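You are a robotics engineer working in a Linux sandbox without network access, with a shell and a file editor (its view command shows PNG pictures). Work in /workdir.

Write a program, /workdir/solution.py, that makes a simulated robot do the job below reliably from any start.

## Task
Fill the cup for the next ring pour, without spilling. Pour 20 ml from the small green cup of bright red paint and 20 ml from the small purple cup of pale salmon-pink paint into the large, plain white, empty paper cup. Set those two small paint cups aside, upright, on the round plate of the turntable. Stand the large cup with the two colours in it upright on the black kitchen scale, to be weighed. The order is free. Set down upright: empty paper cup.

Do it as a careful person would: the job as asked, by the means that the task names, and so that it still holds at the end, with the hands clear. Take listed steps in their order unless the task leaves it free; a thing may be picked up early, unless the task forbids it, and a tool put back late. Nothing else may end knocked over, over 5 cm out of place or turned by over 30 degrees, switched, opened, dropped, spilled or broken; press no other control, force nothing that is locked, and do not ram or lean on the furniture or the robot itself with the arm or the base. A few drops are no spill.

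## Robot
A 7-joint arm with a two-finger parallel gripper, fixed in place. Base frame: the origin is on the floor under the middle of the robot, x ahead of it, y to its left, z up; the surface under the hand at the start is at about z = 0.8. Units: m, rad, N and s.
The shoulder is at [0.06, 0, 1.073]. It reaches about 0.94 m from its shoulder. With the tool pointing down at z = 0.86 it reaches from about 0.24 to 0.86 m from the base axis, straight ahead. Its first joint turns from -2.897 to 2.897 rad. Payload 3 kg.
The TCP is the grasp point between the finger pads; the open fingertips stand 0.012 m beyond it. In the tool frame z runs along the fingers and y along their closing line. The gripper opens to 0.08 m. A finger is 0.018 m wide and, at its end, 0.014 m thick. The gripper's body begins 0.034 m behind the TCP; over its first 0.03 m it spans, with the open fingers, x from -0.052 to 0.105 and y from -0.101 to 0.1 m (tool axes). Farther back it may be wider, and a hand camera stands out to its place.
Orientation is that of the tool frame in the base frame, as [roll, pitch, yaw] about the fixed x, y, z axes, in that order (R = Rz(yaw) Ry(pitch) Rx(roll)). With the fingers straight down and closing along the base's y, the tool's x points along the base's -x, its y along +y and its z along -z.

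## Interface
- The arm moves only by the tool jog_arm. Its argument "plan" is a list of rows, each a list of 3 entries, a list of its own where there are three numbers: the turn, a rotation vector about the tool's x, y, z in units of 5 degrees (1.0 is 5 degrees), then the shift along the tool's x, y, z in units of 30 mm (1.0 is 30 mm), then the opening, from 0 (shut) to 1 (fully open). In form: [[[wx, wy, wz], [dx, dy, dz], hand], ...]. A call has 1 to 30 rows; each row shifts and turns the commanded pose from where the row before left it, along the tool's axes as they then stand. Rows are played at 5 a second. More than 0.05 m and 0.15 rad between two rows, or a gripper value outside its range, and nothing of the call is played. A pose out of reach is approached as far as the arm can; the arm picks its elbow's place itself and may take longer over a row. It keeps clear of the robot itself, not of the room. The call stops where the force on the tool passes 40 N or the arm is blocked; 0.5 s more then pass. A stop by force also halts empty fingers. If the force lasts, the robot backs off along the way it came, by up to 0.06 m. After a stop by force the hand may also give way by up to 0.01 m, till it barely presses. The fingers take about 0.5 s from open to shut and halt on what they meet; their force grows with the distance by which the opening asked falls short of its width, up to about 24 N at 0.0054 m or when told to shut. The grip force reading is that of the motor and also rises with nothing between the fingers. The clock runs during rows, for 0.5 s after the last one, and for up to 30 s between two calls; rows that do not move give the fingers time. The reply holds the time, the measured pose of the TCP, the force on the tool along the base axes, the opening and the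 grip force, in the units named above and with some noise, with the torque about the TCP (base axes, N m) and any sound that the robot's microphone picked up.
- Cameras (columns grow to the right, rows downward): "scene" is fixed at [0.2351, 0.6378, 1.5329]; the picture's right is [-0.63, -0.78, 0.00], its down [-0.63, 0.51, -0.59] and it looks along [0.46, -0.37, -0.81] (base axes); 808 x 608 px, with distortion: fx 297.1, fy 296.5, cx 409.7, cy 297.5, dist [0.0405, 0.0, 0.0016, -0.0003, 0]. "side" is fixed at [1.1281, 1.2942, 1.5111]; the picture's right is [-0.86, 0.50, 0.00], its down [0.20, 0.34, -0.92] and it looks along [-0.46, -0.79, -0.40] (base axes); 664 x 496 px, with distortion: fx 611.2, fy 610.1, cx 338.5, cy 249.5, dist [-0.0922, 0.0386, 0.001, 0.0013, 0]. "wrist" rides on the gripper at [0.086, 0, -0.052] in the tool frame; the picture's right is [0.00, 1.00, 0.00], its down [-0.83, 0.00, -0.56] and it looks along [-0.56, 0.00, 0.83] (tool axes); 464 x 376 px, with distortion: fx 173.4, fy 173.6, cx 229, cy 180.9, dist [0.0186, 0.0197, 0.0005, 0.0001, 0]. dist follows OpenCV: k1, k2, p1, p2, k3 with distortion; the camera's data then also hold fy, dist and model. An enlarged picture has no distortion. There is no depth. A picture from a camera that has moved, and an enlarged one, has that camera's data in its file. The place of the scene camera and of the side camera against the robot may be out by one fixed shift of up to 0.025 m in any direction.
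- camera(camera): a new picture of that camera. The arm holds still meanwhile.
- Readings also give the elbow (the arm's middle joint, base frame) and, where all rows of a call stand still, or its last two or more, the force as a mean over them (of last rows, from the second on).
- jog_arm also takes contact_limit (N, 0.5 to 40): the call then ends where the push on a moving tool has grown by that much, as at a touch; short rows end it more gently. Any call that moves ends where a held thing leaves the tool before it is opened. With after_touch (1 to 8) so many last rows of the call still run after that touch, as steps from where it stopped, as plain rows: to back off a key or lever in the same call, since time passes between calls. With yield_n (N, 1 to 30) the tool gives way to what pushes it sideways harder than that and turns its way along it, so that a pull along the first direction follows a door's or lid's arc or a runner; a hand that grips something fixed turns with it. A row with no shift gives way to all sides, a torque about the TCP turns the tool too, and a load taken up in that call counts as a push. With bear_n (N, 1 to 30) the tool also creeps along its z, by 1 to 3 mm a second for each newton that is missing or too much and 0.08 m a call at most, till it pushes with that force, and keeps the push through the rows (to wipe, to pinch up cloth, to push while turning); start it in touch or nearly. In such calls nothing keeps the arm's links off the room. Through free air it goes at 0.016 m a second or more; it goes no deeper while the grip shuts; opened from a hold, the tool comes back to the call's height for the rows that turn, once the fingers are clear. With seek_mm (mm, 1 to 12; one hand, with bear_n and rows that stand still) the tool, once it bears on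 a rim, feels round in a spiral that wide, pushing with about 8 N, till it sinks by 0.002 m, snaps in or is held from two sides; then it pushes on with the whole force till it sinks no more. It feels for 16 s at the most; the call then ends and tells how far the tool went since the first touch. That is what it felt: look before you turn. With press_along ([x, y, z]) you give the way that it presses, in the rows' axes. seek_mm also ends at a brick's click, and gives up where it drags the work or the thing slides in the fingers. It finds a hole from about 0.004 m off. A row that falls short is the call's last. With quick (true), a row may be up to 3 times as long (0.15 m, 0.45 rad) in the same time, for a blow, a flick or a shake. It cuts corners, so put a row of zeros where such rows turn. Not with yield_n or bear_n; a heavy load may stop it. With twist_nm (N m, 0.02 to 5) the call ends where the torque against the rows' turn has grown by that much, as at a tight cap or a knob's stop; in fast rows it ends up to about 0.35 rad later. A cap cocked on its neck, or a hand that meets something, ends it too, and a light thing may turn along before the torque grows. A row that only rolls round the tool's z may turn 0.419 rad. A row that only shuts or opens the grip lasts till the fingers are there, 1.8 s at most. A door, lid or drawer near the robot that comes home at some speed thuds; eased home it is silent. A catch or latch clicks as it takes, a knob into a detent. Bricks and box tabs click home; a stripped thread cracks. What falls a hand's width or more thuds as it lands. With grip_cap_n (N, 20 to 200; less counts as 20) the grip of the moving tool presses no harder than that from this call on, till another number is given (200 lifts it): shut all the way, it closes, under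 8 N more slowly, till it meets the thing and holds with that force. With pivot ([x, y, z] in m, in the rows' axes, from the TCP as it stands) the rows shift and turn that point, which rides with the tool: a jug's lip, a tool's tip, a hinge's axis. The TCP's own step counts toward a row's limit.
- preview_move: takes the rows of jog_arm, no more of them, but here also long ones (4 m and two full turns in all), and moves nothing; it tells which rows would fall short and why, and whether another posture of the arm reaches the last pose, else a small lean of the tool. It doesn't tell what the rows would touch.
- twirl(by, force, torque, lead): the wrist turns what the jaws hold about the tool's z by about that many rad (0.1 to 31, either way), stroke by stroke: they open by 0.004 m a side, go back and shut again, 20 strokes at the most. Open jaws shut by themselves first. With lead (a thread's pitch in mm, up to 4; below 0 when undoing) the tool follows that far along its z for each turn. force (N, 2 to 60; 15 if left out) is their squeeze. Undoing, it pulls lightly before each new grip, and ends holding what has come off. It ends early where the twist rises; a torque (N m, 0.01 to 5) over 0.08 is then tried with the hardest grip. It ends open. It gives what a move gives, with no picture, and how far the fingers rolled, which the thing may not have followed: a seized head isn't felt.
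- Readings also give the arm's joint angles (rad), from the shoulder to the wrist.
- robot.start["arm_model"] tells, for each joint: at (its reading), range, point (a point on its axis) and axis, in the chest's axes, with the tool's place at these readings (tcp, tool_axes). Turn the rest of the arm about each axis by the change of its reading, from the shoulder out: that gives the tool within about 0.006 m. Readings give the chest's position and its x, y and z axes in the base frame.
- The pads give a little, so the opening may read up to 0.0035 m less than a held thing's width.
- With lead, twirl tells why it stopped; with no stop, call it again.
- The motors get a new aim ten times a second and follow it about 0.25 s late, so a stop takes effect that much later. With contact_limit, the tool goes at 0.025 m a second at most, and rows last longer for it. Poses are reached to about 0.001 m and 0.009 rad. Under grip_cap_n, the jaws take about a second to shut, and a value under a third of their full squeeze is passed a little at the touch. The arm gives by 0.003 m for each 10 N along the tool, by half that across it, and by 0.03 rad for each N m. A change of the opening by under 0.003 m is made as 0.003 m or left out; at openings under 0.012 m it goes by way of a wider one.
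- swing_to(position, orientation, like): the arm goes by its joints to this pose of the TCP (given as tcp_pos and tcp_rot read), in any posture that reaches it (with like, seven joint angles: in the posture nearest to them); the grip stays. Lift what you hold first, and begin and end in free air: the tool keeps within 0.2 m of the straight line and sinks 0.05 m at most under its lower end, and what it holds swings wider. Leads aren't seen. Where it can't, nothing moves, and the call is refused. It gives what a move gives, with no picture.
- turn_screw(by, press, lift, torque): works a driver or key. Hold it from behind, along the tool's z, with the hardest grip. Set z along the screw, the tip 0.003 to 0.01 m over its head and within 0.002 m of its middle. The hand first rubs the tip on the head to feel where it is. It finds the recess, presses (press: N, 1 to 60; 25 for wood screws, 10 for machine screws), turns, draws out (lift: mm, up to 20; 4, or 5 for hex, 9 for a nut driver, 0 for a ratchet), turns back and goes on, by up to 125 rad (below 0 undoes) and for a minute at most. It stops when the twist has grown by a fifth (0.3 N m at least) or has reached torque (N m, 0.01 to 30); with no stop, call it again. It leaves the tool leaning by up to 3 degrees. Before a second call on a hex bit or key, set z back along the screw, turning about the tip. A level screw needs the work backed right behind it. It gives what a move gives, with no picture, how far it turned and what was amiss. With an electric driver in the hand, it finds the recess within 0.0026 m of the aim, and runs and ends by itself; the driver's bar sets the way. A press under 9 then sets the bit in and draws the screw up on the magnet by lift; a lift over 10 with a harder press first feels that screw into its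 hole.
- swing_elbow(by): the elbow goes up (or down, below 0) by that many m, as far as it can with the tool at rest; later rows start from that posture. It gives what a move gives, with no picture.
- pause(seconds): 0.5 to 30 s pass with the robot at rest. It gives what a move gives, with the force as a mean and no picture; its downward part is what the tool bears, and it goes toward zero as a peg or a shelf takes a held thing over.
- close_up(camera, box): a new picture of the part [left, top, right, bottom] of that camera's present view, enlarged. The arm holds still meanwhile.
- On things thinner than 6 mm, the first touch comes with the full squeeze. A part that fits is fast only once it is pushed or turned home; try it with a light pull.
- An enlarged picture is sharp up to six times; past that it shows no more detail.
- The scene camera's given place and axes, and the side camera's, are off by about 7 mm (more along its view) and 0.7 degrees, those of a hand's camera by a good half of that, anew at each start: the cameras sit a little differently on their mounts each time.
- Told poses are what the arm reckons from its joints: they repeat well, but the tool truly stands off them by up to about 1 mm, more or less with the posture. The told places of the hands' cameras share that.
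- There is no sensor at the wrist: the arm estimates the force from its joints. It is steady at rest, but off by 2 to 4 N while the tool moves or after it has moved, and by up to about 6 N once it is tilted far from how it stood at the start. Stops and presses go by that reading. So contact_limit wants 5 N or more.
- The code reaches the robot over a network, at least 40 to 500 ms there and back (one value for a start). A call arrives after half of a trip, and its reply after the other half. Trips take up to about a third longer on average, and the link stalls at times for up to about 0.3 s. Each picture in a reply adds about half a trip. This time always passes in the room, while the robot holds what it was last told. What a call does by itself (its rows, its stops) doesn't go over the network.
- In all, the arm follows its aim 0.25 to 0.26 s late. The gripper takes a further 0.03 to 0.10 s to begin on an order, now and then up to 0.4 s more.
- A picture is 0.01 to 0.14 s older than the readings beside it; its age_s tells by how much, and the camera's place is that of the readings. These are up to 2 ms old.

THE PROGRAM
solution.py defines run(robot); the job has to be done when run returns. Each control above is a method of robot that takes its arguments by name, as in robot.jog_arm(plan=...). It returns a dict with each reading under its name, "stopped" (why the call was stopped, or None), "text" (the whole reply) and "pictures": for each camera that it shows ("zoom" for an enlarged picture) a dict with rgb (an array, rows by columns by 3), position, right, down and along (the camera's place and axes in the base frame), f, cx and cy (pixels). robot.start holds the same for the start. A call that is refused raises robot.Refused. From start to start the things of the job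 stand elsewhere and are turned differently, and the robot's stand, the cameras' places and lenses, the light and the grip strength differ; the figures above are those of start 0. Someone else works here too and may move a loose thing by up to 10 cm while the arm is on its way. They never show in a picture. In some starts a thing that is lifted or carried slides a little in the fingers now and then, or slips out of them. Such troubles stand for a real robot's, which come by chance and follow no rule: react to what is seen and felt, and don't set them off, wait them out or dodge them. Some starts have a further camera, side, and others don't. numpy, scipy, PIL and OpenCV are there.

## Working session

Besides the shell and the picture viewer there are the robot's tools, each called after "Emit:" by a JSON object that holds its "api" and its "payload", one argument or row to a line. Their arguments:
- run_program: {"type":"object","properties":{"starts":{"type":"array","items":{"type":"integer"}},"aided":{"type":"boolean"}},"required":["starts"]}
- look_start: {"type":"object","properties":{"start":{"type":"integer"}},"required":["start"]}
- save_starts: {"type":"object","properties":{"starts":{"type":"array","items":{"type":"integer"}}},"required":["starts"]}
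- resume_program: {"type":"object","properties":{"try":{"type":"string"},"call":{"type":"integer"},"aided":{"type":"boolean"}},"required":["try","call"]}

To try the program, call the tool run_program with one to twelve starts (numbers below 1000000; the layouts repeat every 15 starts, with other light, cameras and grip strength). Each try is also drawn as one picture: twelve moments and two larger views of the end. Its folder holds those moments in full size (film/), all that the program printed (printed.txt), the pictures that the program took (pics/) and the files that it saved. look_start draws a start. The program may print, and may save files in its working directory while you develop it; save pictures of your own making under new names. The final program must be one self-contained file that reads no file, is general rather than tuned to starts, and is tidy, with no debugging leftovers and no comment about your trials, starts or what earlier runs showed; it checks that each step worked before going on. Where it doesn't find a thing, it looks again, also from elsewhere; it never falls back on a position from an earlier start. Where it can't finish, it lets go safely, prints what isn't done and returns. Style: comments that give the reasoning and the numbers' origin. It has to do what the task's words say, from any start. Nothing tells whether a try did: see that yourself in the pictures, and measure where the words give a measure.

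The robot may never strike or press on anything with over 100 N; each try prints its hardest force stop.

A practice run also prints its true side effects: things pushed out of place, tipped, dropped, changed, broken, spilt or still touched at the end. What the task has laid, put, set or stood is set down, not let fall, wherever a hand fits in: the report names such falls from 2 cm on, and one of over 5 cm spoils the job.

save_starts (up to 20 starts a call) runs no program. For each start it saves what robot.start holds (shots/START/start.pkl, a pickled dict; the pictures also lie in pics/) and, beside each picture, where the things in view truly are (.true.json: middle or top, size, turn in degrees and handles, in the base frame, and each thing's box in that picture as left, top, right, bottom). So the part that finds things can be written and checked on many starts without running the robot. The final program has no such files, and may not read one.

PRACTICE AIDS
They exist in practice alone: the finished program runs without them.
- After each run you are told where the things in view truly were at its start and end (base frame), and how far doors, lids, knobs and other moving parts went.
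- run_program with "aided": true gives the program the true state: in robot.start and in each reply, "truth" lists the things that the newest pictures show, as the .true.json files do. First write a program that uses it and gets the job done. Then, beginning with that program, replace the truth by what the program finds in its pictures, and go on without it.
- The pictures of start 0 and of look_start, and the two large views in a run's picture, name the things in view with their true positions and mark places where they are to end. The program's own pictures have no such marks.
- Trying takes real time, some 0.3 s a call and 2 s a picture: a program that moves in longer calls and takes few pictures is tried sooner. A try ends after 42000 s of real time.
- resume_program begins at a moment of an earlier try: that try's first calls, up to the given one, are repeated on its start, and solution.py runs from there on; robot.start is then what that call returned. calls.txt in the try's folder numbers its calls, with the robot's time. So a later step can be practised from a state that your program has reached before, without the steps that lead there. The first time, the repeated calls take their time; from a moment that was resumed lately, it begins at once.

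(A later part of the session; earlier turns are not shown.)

View /workdir/v/scene_0.png

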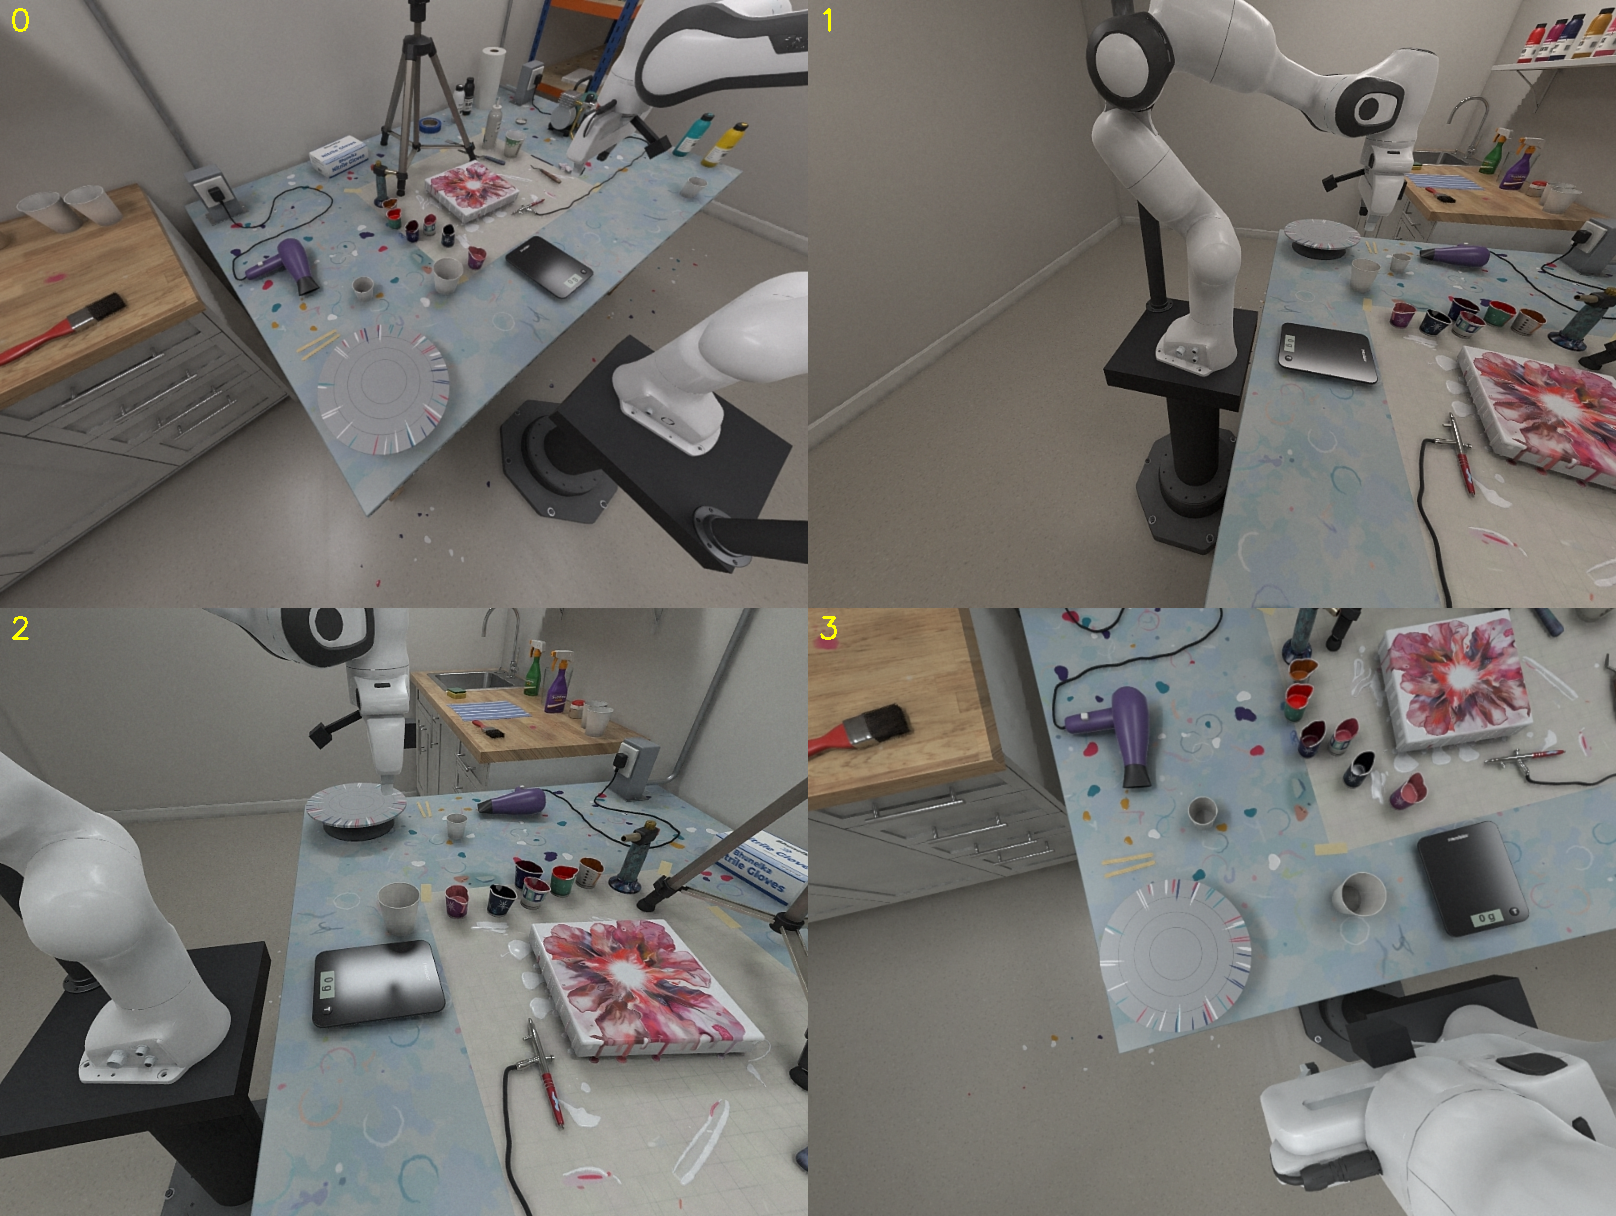

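View /workdir/v/scene_1.png

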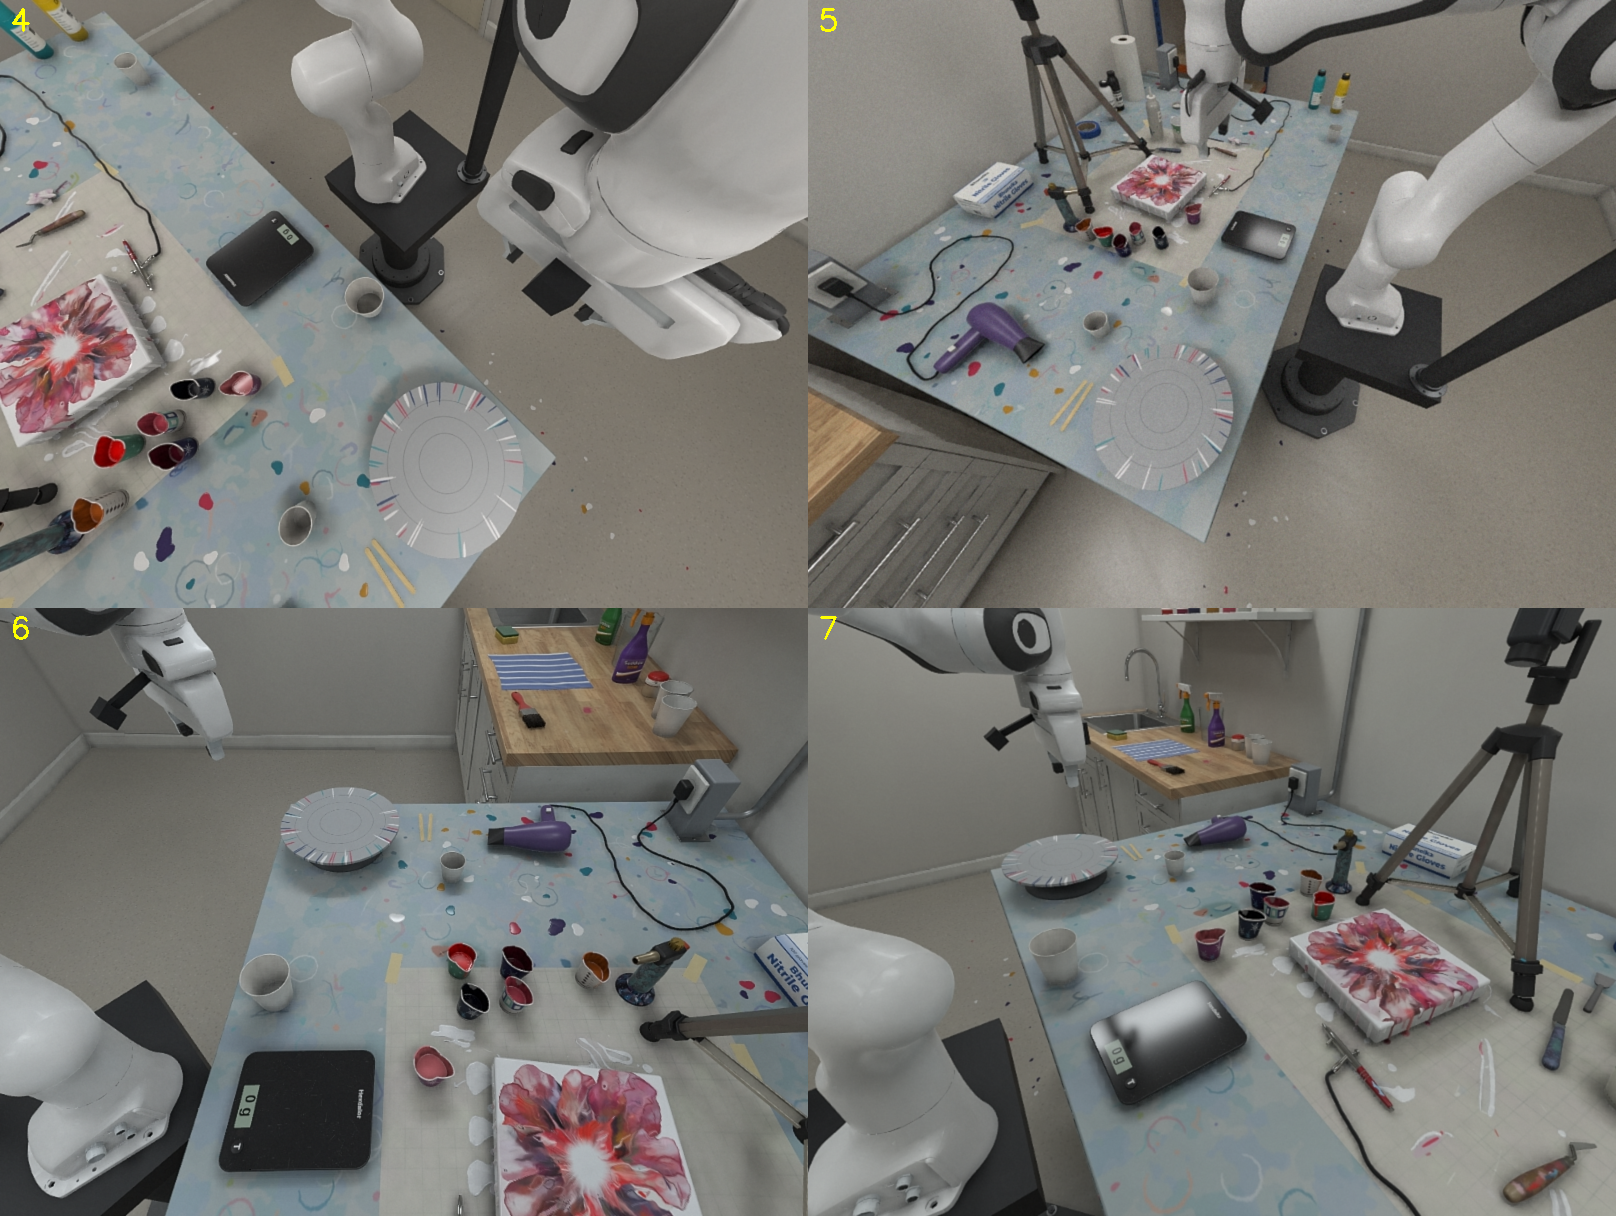

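View /workdir/v/wrist_0.png

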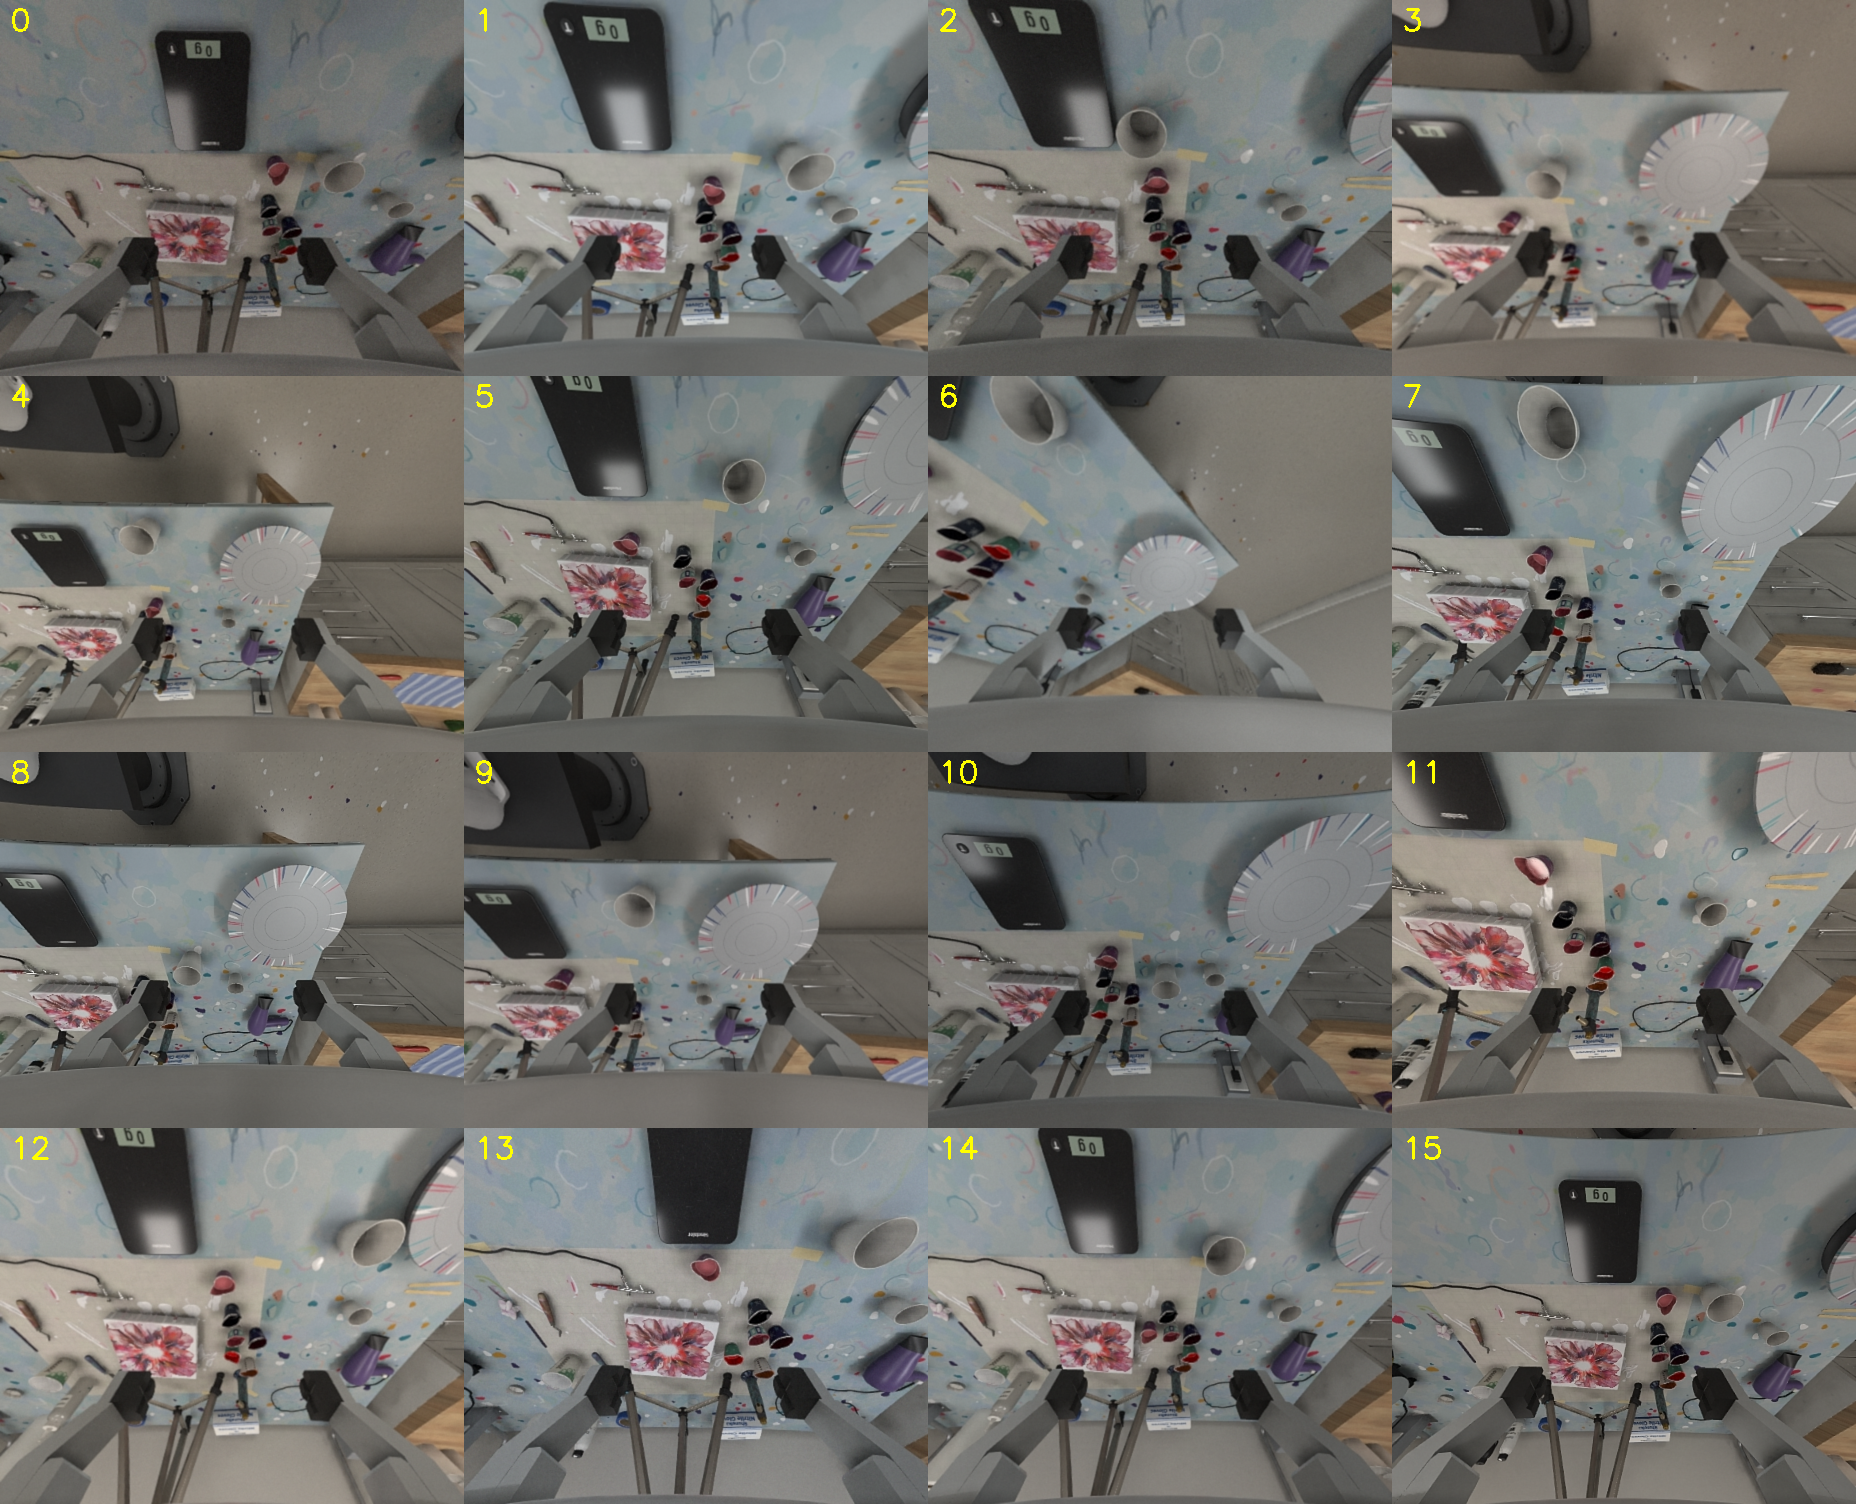

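```bash
cd /workdir; mkdir -p dev; cat > dev/base.py <<'EOF'
import numpy as np, cv2, time, pickle
from scipy.spatial.transform import Rotation as Rot
np.set_printoptions(precision=4, suppress=True, linewidth=160)
def rot(v): return Rot.from_rotvec(v).as_matrix()
def logr(R): return Rot.from_matrix(R).as_rotvec()
DOWN=np.diag([-1.,1,-1])
def tool(az, lean=0., spin=0.):
    # lean: fingers point outward along az ; spin about the tool z
    return rot([0,0,az])@rot([0,-lean,0])@DOWN@rot([0,0,spin])
class Arm:
    def __init__(s, robot):
        s.r=robot; s.take(robot.start); s.hand=min(1.,robot.start['width']/0.08); s.cp,s.cR=s.p.copy(),s.R.copy()
    def take(s,o):
        s.o=o; s.p=np.array(o['tcp_pos']); s.R=Rot.from_euler('xyz',o['tcp_rot']).as_matrix(); return o
    def rows(s,poses,hand=None):
        p,R=s.p,s.R; out=[]
        for q,Q in poses:
            out.append([list(map(float,logr(R.T@Q)/np.radians(5))),list(map(float,R.T@(q-p)/0.03)),float(s.hand if hand is None else hand)])
            p,R=q,Q
        return out
    def line(s,p,R,v=0.04,w=0.12,hand=None,n=None,**kw):
        p=np.array(p,float)
        if hand is not None: s.hand=hand
        d=logr(s.R.T@R)
        n=n or max(1,int(np.ceil(max(np.linalg.norm(p-s.p)/v,np.linalg.norm(d)/w))))
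        poses=[(s.p+(p-s.p)*t,s.R@rot(d*t)) for t in np.arange(1,n+1)/n]
        return s.play(poses,**kw)
    def play(s,poses,**kw):
        for k in range(0,len(poses),30):
            o=s.take(s.r.jog_arm(plan=s.rows(poses[k:k+30]),**kw))
            if o['stopped']: print('STOPPED',o['stopped']); break
        print('t',o['time_s'],'err',s.p-poses[-1][0],logr(s.R.T@poses[-1][1]),'w',o['width'],o['finger_force'],'F',o['contact_force'],'q',o['joint angles'],list(o['pictures']))
        return o
    def grip(s,w,n=3,**kw):
        s.hand=w/0.08
        return s.play([(s.p,s.R)]*n,**kw)
def project(c,P):
    d=np.atleast_2d(P)-c['position']; z=d@c['along']; x=d@c['right']/z; y=d@c['down']/z
    if 'dist' in c:
        k1,k2,p1,p2,k3=c['dist']; r=x*x+y*y; g=1+r*(k1+r*(k2+r*k3))
        x,y=x*g+2*p1*x*y+p2*(r+2*x*x),y*g+p1*(r+2*y*y)+2*p2*x*y
    return np.c_[c['f']*x+c['cx'],c.get('fy',c['f'])*y+c['cy']]
def zoom(robot,name,c,P,rad):
    u=project(c,P)[0]; h=c['f']*rad/((np.array(P)-c['position'])@c['along'])
    H,W=c['rgb'].shape[:2]
    box=[int(max(0,u[0]-h)),int(max(0,u[1]-h)),int(min(W,u[0]+h)),int(min(H,u[1]+h))]
    o=robot.close_up(camera=name,box=box); return o['pictures']['zoom']
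def truth(o): return {t['name']:t for t in o.get('truth',[])}
EOF
cat dev/base.py - > solution.py <<'EOF'
def run(robot):
    a=Arm(robot); T=truth(robot.start); print(T)
    red=np.array(T['red paint cup']['centre']); sal=np.array(T['salmon paint cup']['centre'])
    t=time.time()
    o=a.line([0.62,0.1,1.05],DOWN); print(o['text']); print(time.time()-t)
    o=robot.camera(camera='wrist'); c=o['pictures']['wrist']; print(o['text'])
    z=zoom(robot,'wrist',c,sal,0.06); print({k:(v if k!='rgb' else v.shape) for k,v in z.items()})
    z=zoom(robot,'wrist',c,red,0.15)
    o=robot.camera(camera='side'); c=o['pictures']['side']
    z=zoom(robot,'side',c,a.p+[0,0,0.06],0.16)
    z=zoom(robot,'side',c,red,0.16)
    o=robot.camera(camera='scene'); c=o['pictures']['scene']
    z=zoom(robot,'scene',c,a.p+[0,0,0.06],0.16)
    z=zoom(robot,'scene',c,[0.45,-0.1,0.818],0.13)
    print(robot.preview_move(plan=a.rows([(np.array([0.911,0.15,0.84]),tool(0.17,0.3))]))['text'])
    o=a.line([0.80,0.13,1.05],tool(0.17,0.3,0))
    o=a.line([0.80,0.13,1.05],tool(0.17,0.3,-1.6))
    o=a.line([0.80,0.13,1.05],tool(0.17,0.3,-3.14))
    o=a.line([0.87,0.145,0.95],tool(0.17,0.45,-3.14))
    o=robot.camera(camera='wrist'); c=o['pictures']['wrist']
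    z=zoom(robot,'wrist',c,red,0.06)
    o=robot.camera(camera='side'); c=o['pictures']['side']
    z=zoom(robot,'side',c,a.p+[0,0,0.0],0.2)
    print(truth(o))
EOF
```

```text
(no output)
```

Emit:
{"api": "run_program", "payload": {
  "starts": [0],
  "aided": true
}}

```text
start 0: the program ran to its end; ended at 16 s after 19 calls; force stops 0; side effects: none; picture: runs/002_start0/film.png
truly, at the start (base frame, m): red paint cup middle [0.911, 0.15, 0.827], turned -90.0 degrees; empty pouring cup middle [0.595, 0.201, 0.842], turned 87.0 degrees; turntable plate top [0.45, 0.53, 0.87], turned -90.0 degrees; salmon paint cup middle [0.603, 0.068, 0.827], turned -59.0 degrees; kitchen scale pan top [0.468, -0.1, 0.818], turned -90.0 degrees; kitchen scale middle [0.45, -0.1, 0.809], turned -90.0 degrees; kitchen scale tare button middle [0.364, -0.155, 0.819], slid to -0.0 (shut 0.0, open 0.002); navy paint cup middle [0.732, 0.063, 0.827], turned -90.0 degrees
truly, at the end (base frame, m): red paint cup middle [0.911, 0.15, 0.827], turned -90.0 degrees; empty pouring cup middle [0.595, 0.201, 0.842], turned 87.0 degrees; turntable plate top [0.45, 0.53, 0.87], turned -90.0 degrees; salmon paint cup middle [0.603, 0.068, 0.827], turned -59.0 degrees; kitchen scale pan top [0.468, -0.1, 0.818], turned -90.0 degrees; magenta paint cup middle [0.824, 0.144, 0.827], turned -90.0 degrees; rose paint cup middle [0.811, 0.076, 0.827], turned -90.0 degrees; gold paint cup middle [0.967, 0.126, 0.827], turned -90.0 degrees; torch gas knob middle [1.053, 0.108, 0.956], turned to 0.0 degrees (shut 0.0, open 120.0); butane torch middle [1.032, 0.1, 0.875], turned -160.0 degrees; navy paint cup middle [0.732, 0.063, 0.827], turned -90.0 degrees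; torch ignition button middle [1.077, 0.117, 0.933], slid to -0.0 (shut 0.0, open 0.005); second leg lock middle [1.043, 0.013, 0.875], turned to -0.0 degrees (shut 0.0, open 70.0); second tripod leg middle [1.068, -0.009, 0.905], slid to -0.0 (shut 0.0, open 0.18); small empty cup middle [0.72, 0.41, 0.827], turned -90.0 degrees; wet painting middle [0.868, -0.179, 0.826], turned -96.0 degrees
truly, parts that move: kitchen scale tare button slides from 0 (shut) to 2 (open) mm: -0 at the start, -0 to -0 on the way, -0 at the end; torch gas knob turns from 0 (shut) to 120 (open) degrees: 0 at the start, 0 to 0 on the way, 0 at the end; torch ignition button slides from 0 (shut) to 5 (open) mm: -0 at the start, -0 to -0 on the way, -0 at the end; second leg lock turns from 0 (shut) to 70 (open) degrees: -0 at the start, -0 to -0 on the way, -0 at the end; second tripod leg slides from 0 (shut) to 180 (open) mm: -0 at the start, -0 to -0 on the way, -0 at the end
re': [0.595, 0.201, 0.842], 'size': [0.083, 0.081, 0.084], 'yaw': 87.0, 'tilt': 0, 'foot_top_z': [0.8, 0.884]}, 'turntable plate': {'name': 'turntable plate', 'top': [0.45, 0.53, 0.87], 'size': [0.27, 0.27], 'yaw': -90.0}, 'salmon paint cup': {'name': 'salmon paint cup', 'centre': [0.603, 0.068, 0.827], 'size': [0.05, 0.058, 0.054], 'yaw': -59.0, 'tilt': 0, 'foot_top_z': [0.8, 0.854]}, 'kitchen scale pan': {'name': 'kitchen scale pan', 'top': [0.468, -0.1, 0.818], 'size': [0.146, 0.14], 'yaw': -90.0}, 'magenta paint cup': {'name': 'magenta paint cup', 'centre': [0.824, 0.144, 0.827], 'size': [0.056, 0.051, 0.054], 'yaw': -90.0, 'tilt': 0, 'foot_top_z': [0.8, 0.854]}, 'rose paint cup': {'name': 'rose paint cup', 'centre': [0.811, 0.076, 0.827], 'size': [0.054, 0.048, 0.054], 'yaw': -90.0, 'tilt': 0, 'foot_top_z':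 [0.8, 0.854]}, 'gold paint cup': {'name': 'gold paint cup', 'centre': [0.967, 0.126, 0.827], 'size': [0.063, 0.046, 0.054], 'yaw': -90.0, 'tilt': 0, 'foot_top_z': [0.8, 0.854]}, 'torch gas knob': {'name': 'torch gas knob', 'centre': [1.053, 0.108, 0.956], 'handles': [[1.053, 0.108, 0.957]], 'moves': 'turns', 'axis': [0.0, 0.0, 1.0], 'pivot': [1.053, 0.108, 0.95], 'now': 0.0, 'shut_open': [0.0, 120.0]}, 'butane torch': {'name': 'butane torch', 'centre': [1.032, 0.1, 0.875], 'size': [0.106, 0.07, 0.151], 'yaw': -160.0, 'tilt': 0, 'foot_top_z': [0.8, 0.951]}, 'navy paint cup': {'name': 'navy paint cup', 'centre': [0.732, 0.063, 0.827], 'size': [0.053, 0.051, 0.054], 'yaw': -90.0, 'tilt': 0, 'foot_top_z': [0.8, 0.854]}, 'torch ignition button': {'name': 'torch ignition button', 'centre': [1.077, 0.117, 0.933], 'handles': [[1.083, 0.119, 0.933]], 'moves': 'slides', 'axis': [-0.94, -0.34, 0.0], 'now': -0.0, 'shut_open': [0.0, 0.005]}, 'second leg lock': {'name': 'second leg lock', 'centre': [1.043, 0.013, 0.875], 'handles': [[1.033, 0.003, 0.874]], 'moves': 'turns', 'axis': [-0.23, 0.31, -0.92], 'pivot': [1.057, 0.025, 0.875], 'now': -0.0, 'shut_open': [0.0, 70.0]}, 'second tripod leg': {'name': 'second tripod leg', 'centre': [1.068, -0.009, 0.905], 'moves': 'slides', 'axis': [-0.23, 0.31, -0.92], 'now': -0.0, 'shut_open': [0.0, 0.18]}, 'small empty cup': {'name': 'small empty cup', 'centre': [0.72, 0.41, 0.827], 'size': [0.058, 0.057, 0.054], 'yaw': -90.0, 'tilt': 0, 'foot_top_z': [0.8, 0.854]}, 'wet painting': {'name': 'wet painting', 'centre': [0.868, -0.179, 0.826], 'size': [0.254, 0.254, 0.051], 'yaw': -96.0, 'tilt': 0, 'foot_top_z': [0.8, 0.851]}}
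```

```bash
cd /workdir; ls -R runs/002_start0 | tr '\n' ' '; cat runs/002_start0/calls.txt | cut -c1-200; cut -c1-330 runs/002_start0/printed.txt
```

```text
runs/002_start0: calls.txt film film.png pics printed.txt solution.py  runs/002_start0/film: 00_0s.png 01_0s.png 02_4s.png 03_4s.png 04_4s.png 05_10s.png 06_10s.png 07_16s.png 08_16s.png 09_16s.png 10_16s.png 11_16s.png  runs/002_start0/pics: 000_scene.json 000_scene.png 000_side.json 000_side.png 000_wrist.json 000_wrist.png 002_wrist.json 002_wrist.png 003_zoom.json 003_zoom.png 004_zoom.json 004_zoom.png 005_side.json 005_side.png 006_zoom.json 006_zoom.png 007_zoom.json 007_zoom.png 008_scene.json 008_scene.png 009_zoom.json 009_zoom.png 010_zoom.json 010_zoom.png 017_wrist.json 017_wrist.png 018_zoom.json 018_zoom.png 019_side.json 019_side.png 021_zoom.json 021_zoom.png 1 2.8 s jog_arm
2 2.9 s camera
3 3.0 s close_up
4 3.2 s close_up
5 3.4 s camera
6 3.6 s close_up
7 3.8 s close_up
8 4.0 s camera
9 4.2 s close_up
10 4.4 s close_up
11 4.6 s preview_move
12 6.3 s jog_arm
13 10.4 s jog_arm
14 13.7 s jog_arm
15 15.1 s jog_arm
16 15.2 s camera
17 15.4 s close_up
18 15.6 s camera
19 15.8 s close_up
{'red paint cup': {'name': 'red paint cup', 'centre': [0.911, 0.15, 0.827], 'size': [0.059, 0.054, 0.054], 'yaw': -90.0, 'tilt': 0, 'foot_top_z': [0.8, 0.854]}, 'empty pouring cup': {'name': 'empty pouring cup', 'centre': [0.595, 0.201, 0.842], 'size': [0.083, 0.081, 0.084], 'yaw': 87.0, 'tilt': 0, 'foot_top_z': [0.8, 0.884]}, '
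t 2.8 err [ 0.     -0.0011  0.0008] [ 0.0016  0.     -0.0004] w 0.08 0.0 F [1.2, -0.7, -0.9] q [0.01, 0.082, 0.168, 2.023, -0.016, 1.037, 0.185] []
time_s: 2.8
tcp_pos: [0.62, 0.0989, 1.0508]
tcp_rot: [3.14, 0.0, -3.142]
contact_force: [1.2, -0.7, -0.9]
torque: [0.04, -0.05, 0.13]
width: 0.08
finger_force: 0.0
joint angles: [0.01, 0.082, 0.168, 2.023, -0.016, 1.037, 0.185]
elbow: [0.167, 0.0149, 1.3811]
joints allow a turn about the tool's z of: [1.745, -3.84]
chest position: [-0.0001, 0.0001, 1.0727]
chest axes: [[1.0, 0.0, 0.0], [0.0, 1.0, 0.0], [0.0, 0.0, 1.0]]
1.846200942993164
taken
{'position': array([0.5341, 0.0999, 1.1023]), 'right': array([-0.0019,  1.    ,  0.0007]), 'down': array([0.8266, 0.0012, 0.5629]), 'along': array([ 0.5629,  0.0016, -0.8266]), 'f': 854.4, 'cx': 337.3, 'cy': 507.2, 'age_s': 0.113, 'rgb': (380, 464, 3)}
every row is in reach
t 6.3 err [-0.0004  0.0014  0.0002] [0.0002 0.     0.0025] w 0.08 0.0 F [1.8, 0.5, 0.4] q [0.042, 0.503, 0.164, 1.513, -0.11, 0.833, 0.065] []
t 10.4 err [-0.0001  0.0007 -0.0012] [-0.0057 -0.0016 -0.0038] w 0.08 0.0 F [1.5, 0.4, 1.4] q [-0.159, 0.534, 0.417, 1.513, -0.283, 0.841, -1.435] []
t 13.7 err [ 0.0003 -0.0017  0.0004] [-0.0031  0.      0.0064] w 0.08 0.1 F [1.3, -0.3, 0.7] q [-0.351, 0.599, 0.668, 1.494, -0.463, 0.89, -2.897] []
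t 15.1 err [-0.0002  0.0005  0.0014] [ 0.0062  0.005  -0.0038] w 0.08 0.0 F [0.7, 0.1, 0.6] q [-0.197, 0.887, 0.531, 1.292, -0.623, 0.654, -2.81] []
{'red paint cup': {'name': 'red paint cup', 'centre': [0.911, 0.15, 0.827], 'size': [0.059, 0.054, 0.054], 'yaw': -90.0, 'tilt': 0, 'foot_top_z': [0.8, 0.854]}, 'empty pouring cup': {'name': 'empty pouring cup', 'centre': [0.595, 0.201, 0.842], 'size': [0.083, 0.081, 0.084], 'yaw': 87.0, 'tilt': 0, 'foot_top_z': [0.8, 0.884]}, '
```

```bash
cd /workdir; cat > dev/mont.py <<'EOF'
import sys,cv2,numpy as np
def mont(ims,out,cols=3,h=400,labels=None):
    L=[]
    for k,im in enumerate(ims):
        if isinstance(im,str): im=cv2.imread(im)
        im=cv2.resize(im,(int(im.shape[1]*h/im.shape[0]),h),interpolation=cv2.INTER_AREA if im.shape[0]>h else cv2.INTER_CUBIC)
        if labels: cv2.putText(im,str(labels[k]),(4,16),0,0.5,(0,255,255),1,cv2.LINE_AA)
        L.append(im)
    rows=[np.hstack(L[i:i+cols]) for i in range(0,len(L),cols)]
    W=max(r.shape[1] for r in rows)
    cv2.imwrite(out,np.vstack([np.pad(r,((0,0),(0,W-r.shape[1]),(0,0))) for r in rows]))
if __name__=='__main__':
    f=sys.argv[4:]
    mont(f,sys.argv[1],int(sys.argv[2]),int(sys.argv[3]),[x.split('/')[-1][:-4] for x in f])
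EOF
P=runs/002_start0/pics; python3 dev/mont.py v/a.png 3 440 $P/003_zoom.png $P/004_zoom.png $P/006_zoom.png $P/007_zoom.png $P/009_zoom.png $P/010_zoom.png $P/017_wrist.png $P/018_zoom.png $P/021_zoom.png; python3 -c "
import cv2,glob
for f in sorted(glob.glob('$P/*zoom.png')): print(cv2.imread(f).shape)"
```

```text
(380, 464, 3)
(380, 464, 3)
(498, 664, 3)
(498, 664, 3)
(609, 808, 3)
(609, 808, 3)
(380, 464, 3)
(498, 664, 3)
```

View /workdir/v/a.png

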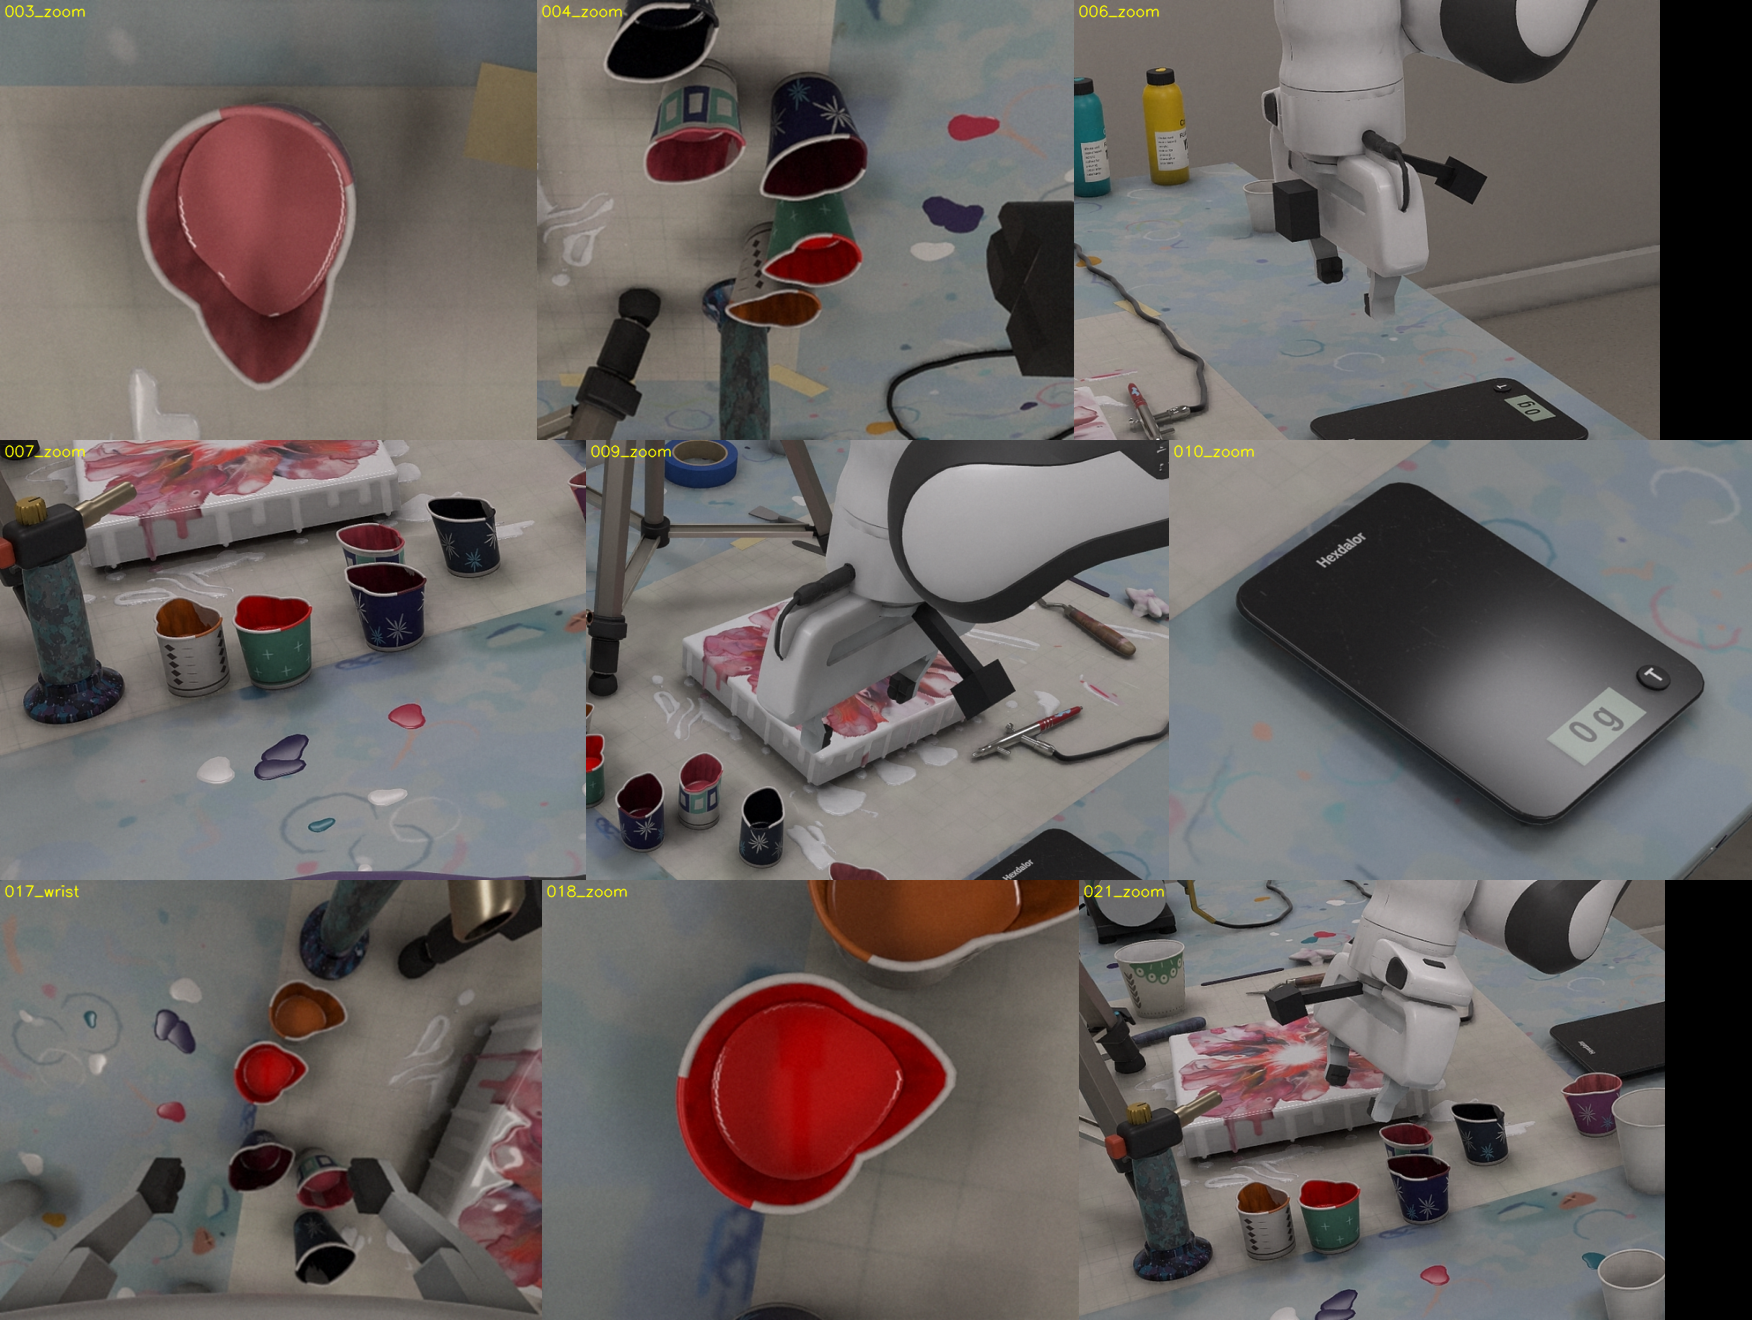

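```bash
cd /workdir; cat dev/base.py - > solution.py <<'EOF'
def run(robot):
    a=Arm(robot); T=truth(robot.start)
    big=np.array(T['empty pouring cup']['centre']); sal=np.array(T['salmon paint cup']['centre']); pan=np.array(T['kitchen scale pan']['top'])
    def see(cam,P,rad,names=()):
        c=dict(robot.start['pictures'][cam])
        if cam=='wrist': c=robot.camera(camera='wrist')['pictures']['wrist']
        u=project(c,P)[0]; h=c['f']*rad/((np.array(P)-c['position'])@c['along'])
        H,W=c['rgb'].shape[:2]
        o=robot.close_up(camera=cam,box=[int(max(0,u[0]-h)),int(max(0,u[1]-h)),int(min(W,u[0]+h)),int(min(H,u[1]+h))])
        for n in names:
            t=truth(o).get(n); print('   ',n,t and (t['centre'],t['yaw'],t['tilt'],t['size']))
    a.line([big[0]+0.07,big[1],1.0],DOWN,hand=0.4)
    see('wrist',big,0.07)
    see('side',big,0.06)
    R=rot([-0.14,0,0])@DOWN
    g=np.array([big[0],big[1]+0.0375,0.872])
    a.line(g-R[:,2]*0.05,R)
    a.line(g,R,v=0.01)
    a.grip(0,n=7,grip_cap_n=20)
    see('side',big,0.08,['empty pouring cup'])
    a.line(g+[0,0,0.1],R,v=0.015)
    see('side',big+[0,0,0.1],0.08,['empty pouring cup'])
    d=pan-[big[0],big[1],0.8]
    a.line(g+d+[0,0,0.08],R,v=0.02)
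    a.line(g+d+[0,0,0.01],R,v=0.015)
    a.line(g+d+[0,0,0.0],R,v=0.003)
    see('side',pan+[0,0,0.04],0.1,['empty pouring cup'])
    a.grip(0.03,n=5)
    a.line(a.p-R[:,2]*0.06,R,v=0.015)
    see('scene',pan+[-0.05,0,0.02],0.1,['empty pouring cup'])
    a.line([sal[0],sal[1],0.96],DOWN,hand=1)
    a.line([sal[0]-0.003,sal[1],0.838],DOWN,v=0.015)
    for w in [0.056,0.052,0.049,0.046,0.043]:
        a.grip(w,n=3)
    see('side',sal,0.07,['salmon paint cup'])
    a.line(a.p+[0,0,0.12],DOWN,v=0.01)
    see('wrist',a.p,0.05,['salmon paint cup'])
    see('side',a.p,0.07,['salmon paint cup'])
EOF
```

```text
(no output)
```

Emit:
{"api": "run_program", "payload": {
  "starts": [0],
  "aided": true
}}

```text
start 0: the program ran to its end; ended at 37 s after 29 calls; force stops 0; side effects: cup salmon is still touched; picture: runs/003_start0/film.png
truly, at the start (base frame, m): red paint cup middle [0.911, 0.15, 0.827], turned -90.0 degrees; empty pouring cup middle [0.595, 0.201, 0.842], turned 87.0 degrees; turntable plate top [0.45, 0.53, 0.87], turned -90.0 degrees; salmon paint cup middle [0.603, 0.068, 0.827], turned -59.0 degrees; kitchen scale pan top [0.468, -0.1, 0.818], turned -90.0 degrees; kitchen scale middle [0.45, -0.1, 0.809], turned -90.0 degrees; kitchen scale tare button middle [0.364, -0.155, 0.819], slid to -0.0 (shut 0.0, open 0.002); navy paint cup middle [0.732, 0.063, 0.827], turned -90.0 degrees
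truly, at the end (base frame, m): red paint cup middle [0.911, 0.15, 0.827], turned -90.0 degrees; empty pouring cup middle [0.468, -0.1, 0.86], turned 87.0 degrees; turntable plate top [0.45, 0.53, 0.87], turned -90.0 degrees; salmon paint cup middle [0.602, 0.071, 0.947], turned -59.0 degrees; kitchen scale pan top [0.468, -0.1, 0.818], turned -90.0 degrees; navy paint cup middle [0.732, 0.063, 0.827], turned -90.0 degrees; rose paint cup middle [0.811, 0.076, 0.827], turned -90.0 degrees; kitchen scale middle [0.45, -0.1, 0.809], turned -90.0 degrees; magenta paint cup middle [0.824, 0.144, 0.827], turned -90.0 degrees; kitchen scale tare button middle [0.364, -0.155, 0.819], slid to -0.0 (shut 0.0, open 0.002); wet painting middle [0.868, -0.179, 0.826], turned -96.0 degrees; small empty cup middle [0.72, 0.41, 0.827], turned -90.0 degrees; airbrush middle [0.66, -0.291, 0.806], turned 82.0 degrees; gold paint cup middle [0.967, 0.126, 0.827], turned -90.0 degrees
truly, parts that move: kitchen scale tare button slides from 0 (shut) to 2 (open) mm: -0 at the start, -0 to -0 on the way, -0 at the end; torch gas knob turns from 0 (shut) to 120 (open) degrees: 0 at the start, 0 to 0 on the way, 0 at the end; turntable turns from 0 (shut) to 360 (open) degrees: -0 at the start, -0 to -0 on the way, -0 at the end; torch ignition button slides from 0 (shut) to 5 (open) mm: -0 at the start, -0 to -0 on the way, -0 at the end; second leg lock turns from 0 (shut) to 70 (open) degrees: -0 at the start, -0 to -0 on the way, -0 at the end
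.0 err [ 0.0005 -0.0002 -0.0001] [ 0.0054 -0.0028  0.002 ] w 0.0046 24.1 F [2.2, -0.6, 0.1] q [0.236, 0.26, 0.225, 1.988, -0.215, 0.974, 0.579] []
    empty pouring cup ([0.596, 0.201, 0.942], 88.0, 0, [0.083, 0.081, 0.084])
t 15.2 err [-0.0009  0.0001  0.0021] [-0.0066 -0.0009 -0.0065] w 0.0046 23.5 F [1.7, 0.1, -1.1] q [-0.051, -0.264, -0.063, 2.644, -0.236, 0.759, 0.066] []
t 16.8 err [ 0.0001  0.0003 -0.0004] [0.0004 0.0025 0.0033] w 0.0046 23.6 F [2.4, 0.1, -0.1] q [-0.068, -0.08, -0.066, 2.69, -0.286, 0.529, 0.11] []
t 18.2 err [-0.0001  0.0004  0.0003] [0.0004 0.0035 0.0031] w 0.0046 24.1 F [2.1, 0.2, 1.6] q [-0.07, -0.052, -0.066, 2.691, -0.298, 0.499, 0.122] []
    empty pouring cup ([0.468, -0.1, 0.86], 88.0, 0, [0.083, 0.081, 0.084])
t 20.2 err [0. 0. 0.] [-0.     -0.0023 -0.009 ] w 0.0296 0.1 F [1.0, 0.1, 0.9] q [-0.07, -0.052, -0.066, 2.691, -0.297, 0.503, 0.129] []
t 21.6 err [ 0.0006  0.     -0.0002] [0.0004 0.0025 0.0033] w 0.0296 0.0 F [0.6, -1.6, -0.3] q [-0.045, -0.213, -0.054, 2.665, -0.236, 0.688, 0.082] []
    empty pouring cup ([0.468, -0.1, 0.86], 87.0, 0, [0.083, 0.081, 0.084])
t 23.6 err [-0.0001  0.0004 -0.0004] [-0.0056 -0.002  -0.0006] w 0.08 0.0 F [1.0, -1.5, 0.2] q [0.077, 0.141, 0.051, 2.197, -0.016, 0.805, 0.138] []
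t 26.0 err [ 0.0002  0.0001 -0.0003] [ 0.0036 -0.004  -0.0004] w 0.08 0.1 F [0.1, 0.1, -0.3] q [0.079, 0.379, 0.045, 2.239, -0.026, 0.527, 0.143] []
t 27.8 err [-0.0001  0.0001  0.0001] [0. 0. 0.] w 0.056 0.1 F [-0.1, 0.1, -0.4] q [0.079, 0.379, 0.045, 2.239, -0.026, 0.527, 0.143] []
t 29.2 err [0.0001 0.     0.    ] [0. 0. 0.] w 0.052 0.3 F [-0.1, -0.1, -0.4] q [0.079, 0.379, 0.045, 2.239, -0.026, 0.527, 0.143] []
t 30.5 err [ 0.     -0.0001  0.    ] [-0.     0.002  0.   ] w 0.0491 0.1 F [-0.1, -0.1, -0.4] q [0.079, 0.379, 0.045, 2.239, -0.026, 0.527, 0.143] []
t 31.7 err [0. 0. 0.] [ 0.    -0.002 -0.   ] w 0.0475 6.4 F [-0.1, 0.1, -0.4] q [0.079, 0.379, 0.045, 2.239, -0.024, 0.527, 0.141] []
t 32.9 err [0.     0.     0.0001] [-0.     0.002  0.   ] w 0.0471 14.7 F [0.0, 0.2, -0.4] q [0.079, 0.379, 0.045, 2.239, -0.024, 0.527, 0.141] []
    salmon paint cup ([0.603, 0.071, 0.827], -59.0, 1, [0.05, 0.058, 0.054])
t 36.1 err [-0.0003  0.      0.0005] [ 0.0036 -0.004  -0.0004] w 0.0471 14.5 F [0.9, 0.0, -0.9] q [0.072, 0.136, 0.054, 2.21, -0.005, 0.799, 0.127] []
    salmon paint cup ([0.602, 0.071, 0.947], -59.0, 1, [0.05, 0.058, 0.054])
    salmon paint cup ([0.602, 0.071, 0.947], -59.0, 1, [0.05, 0.058, 0.054])
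```

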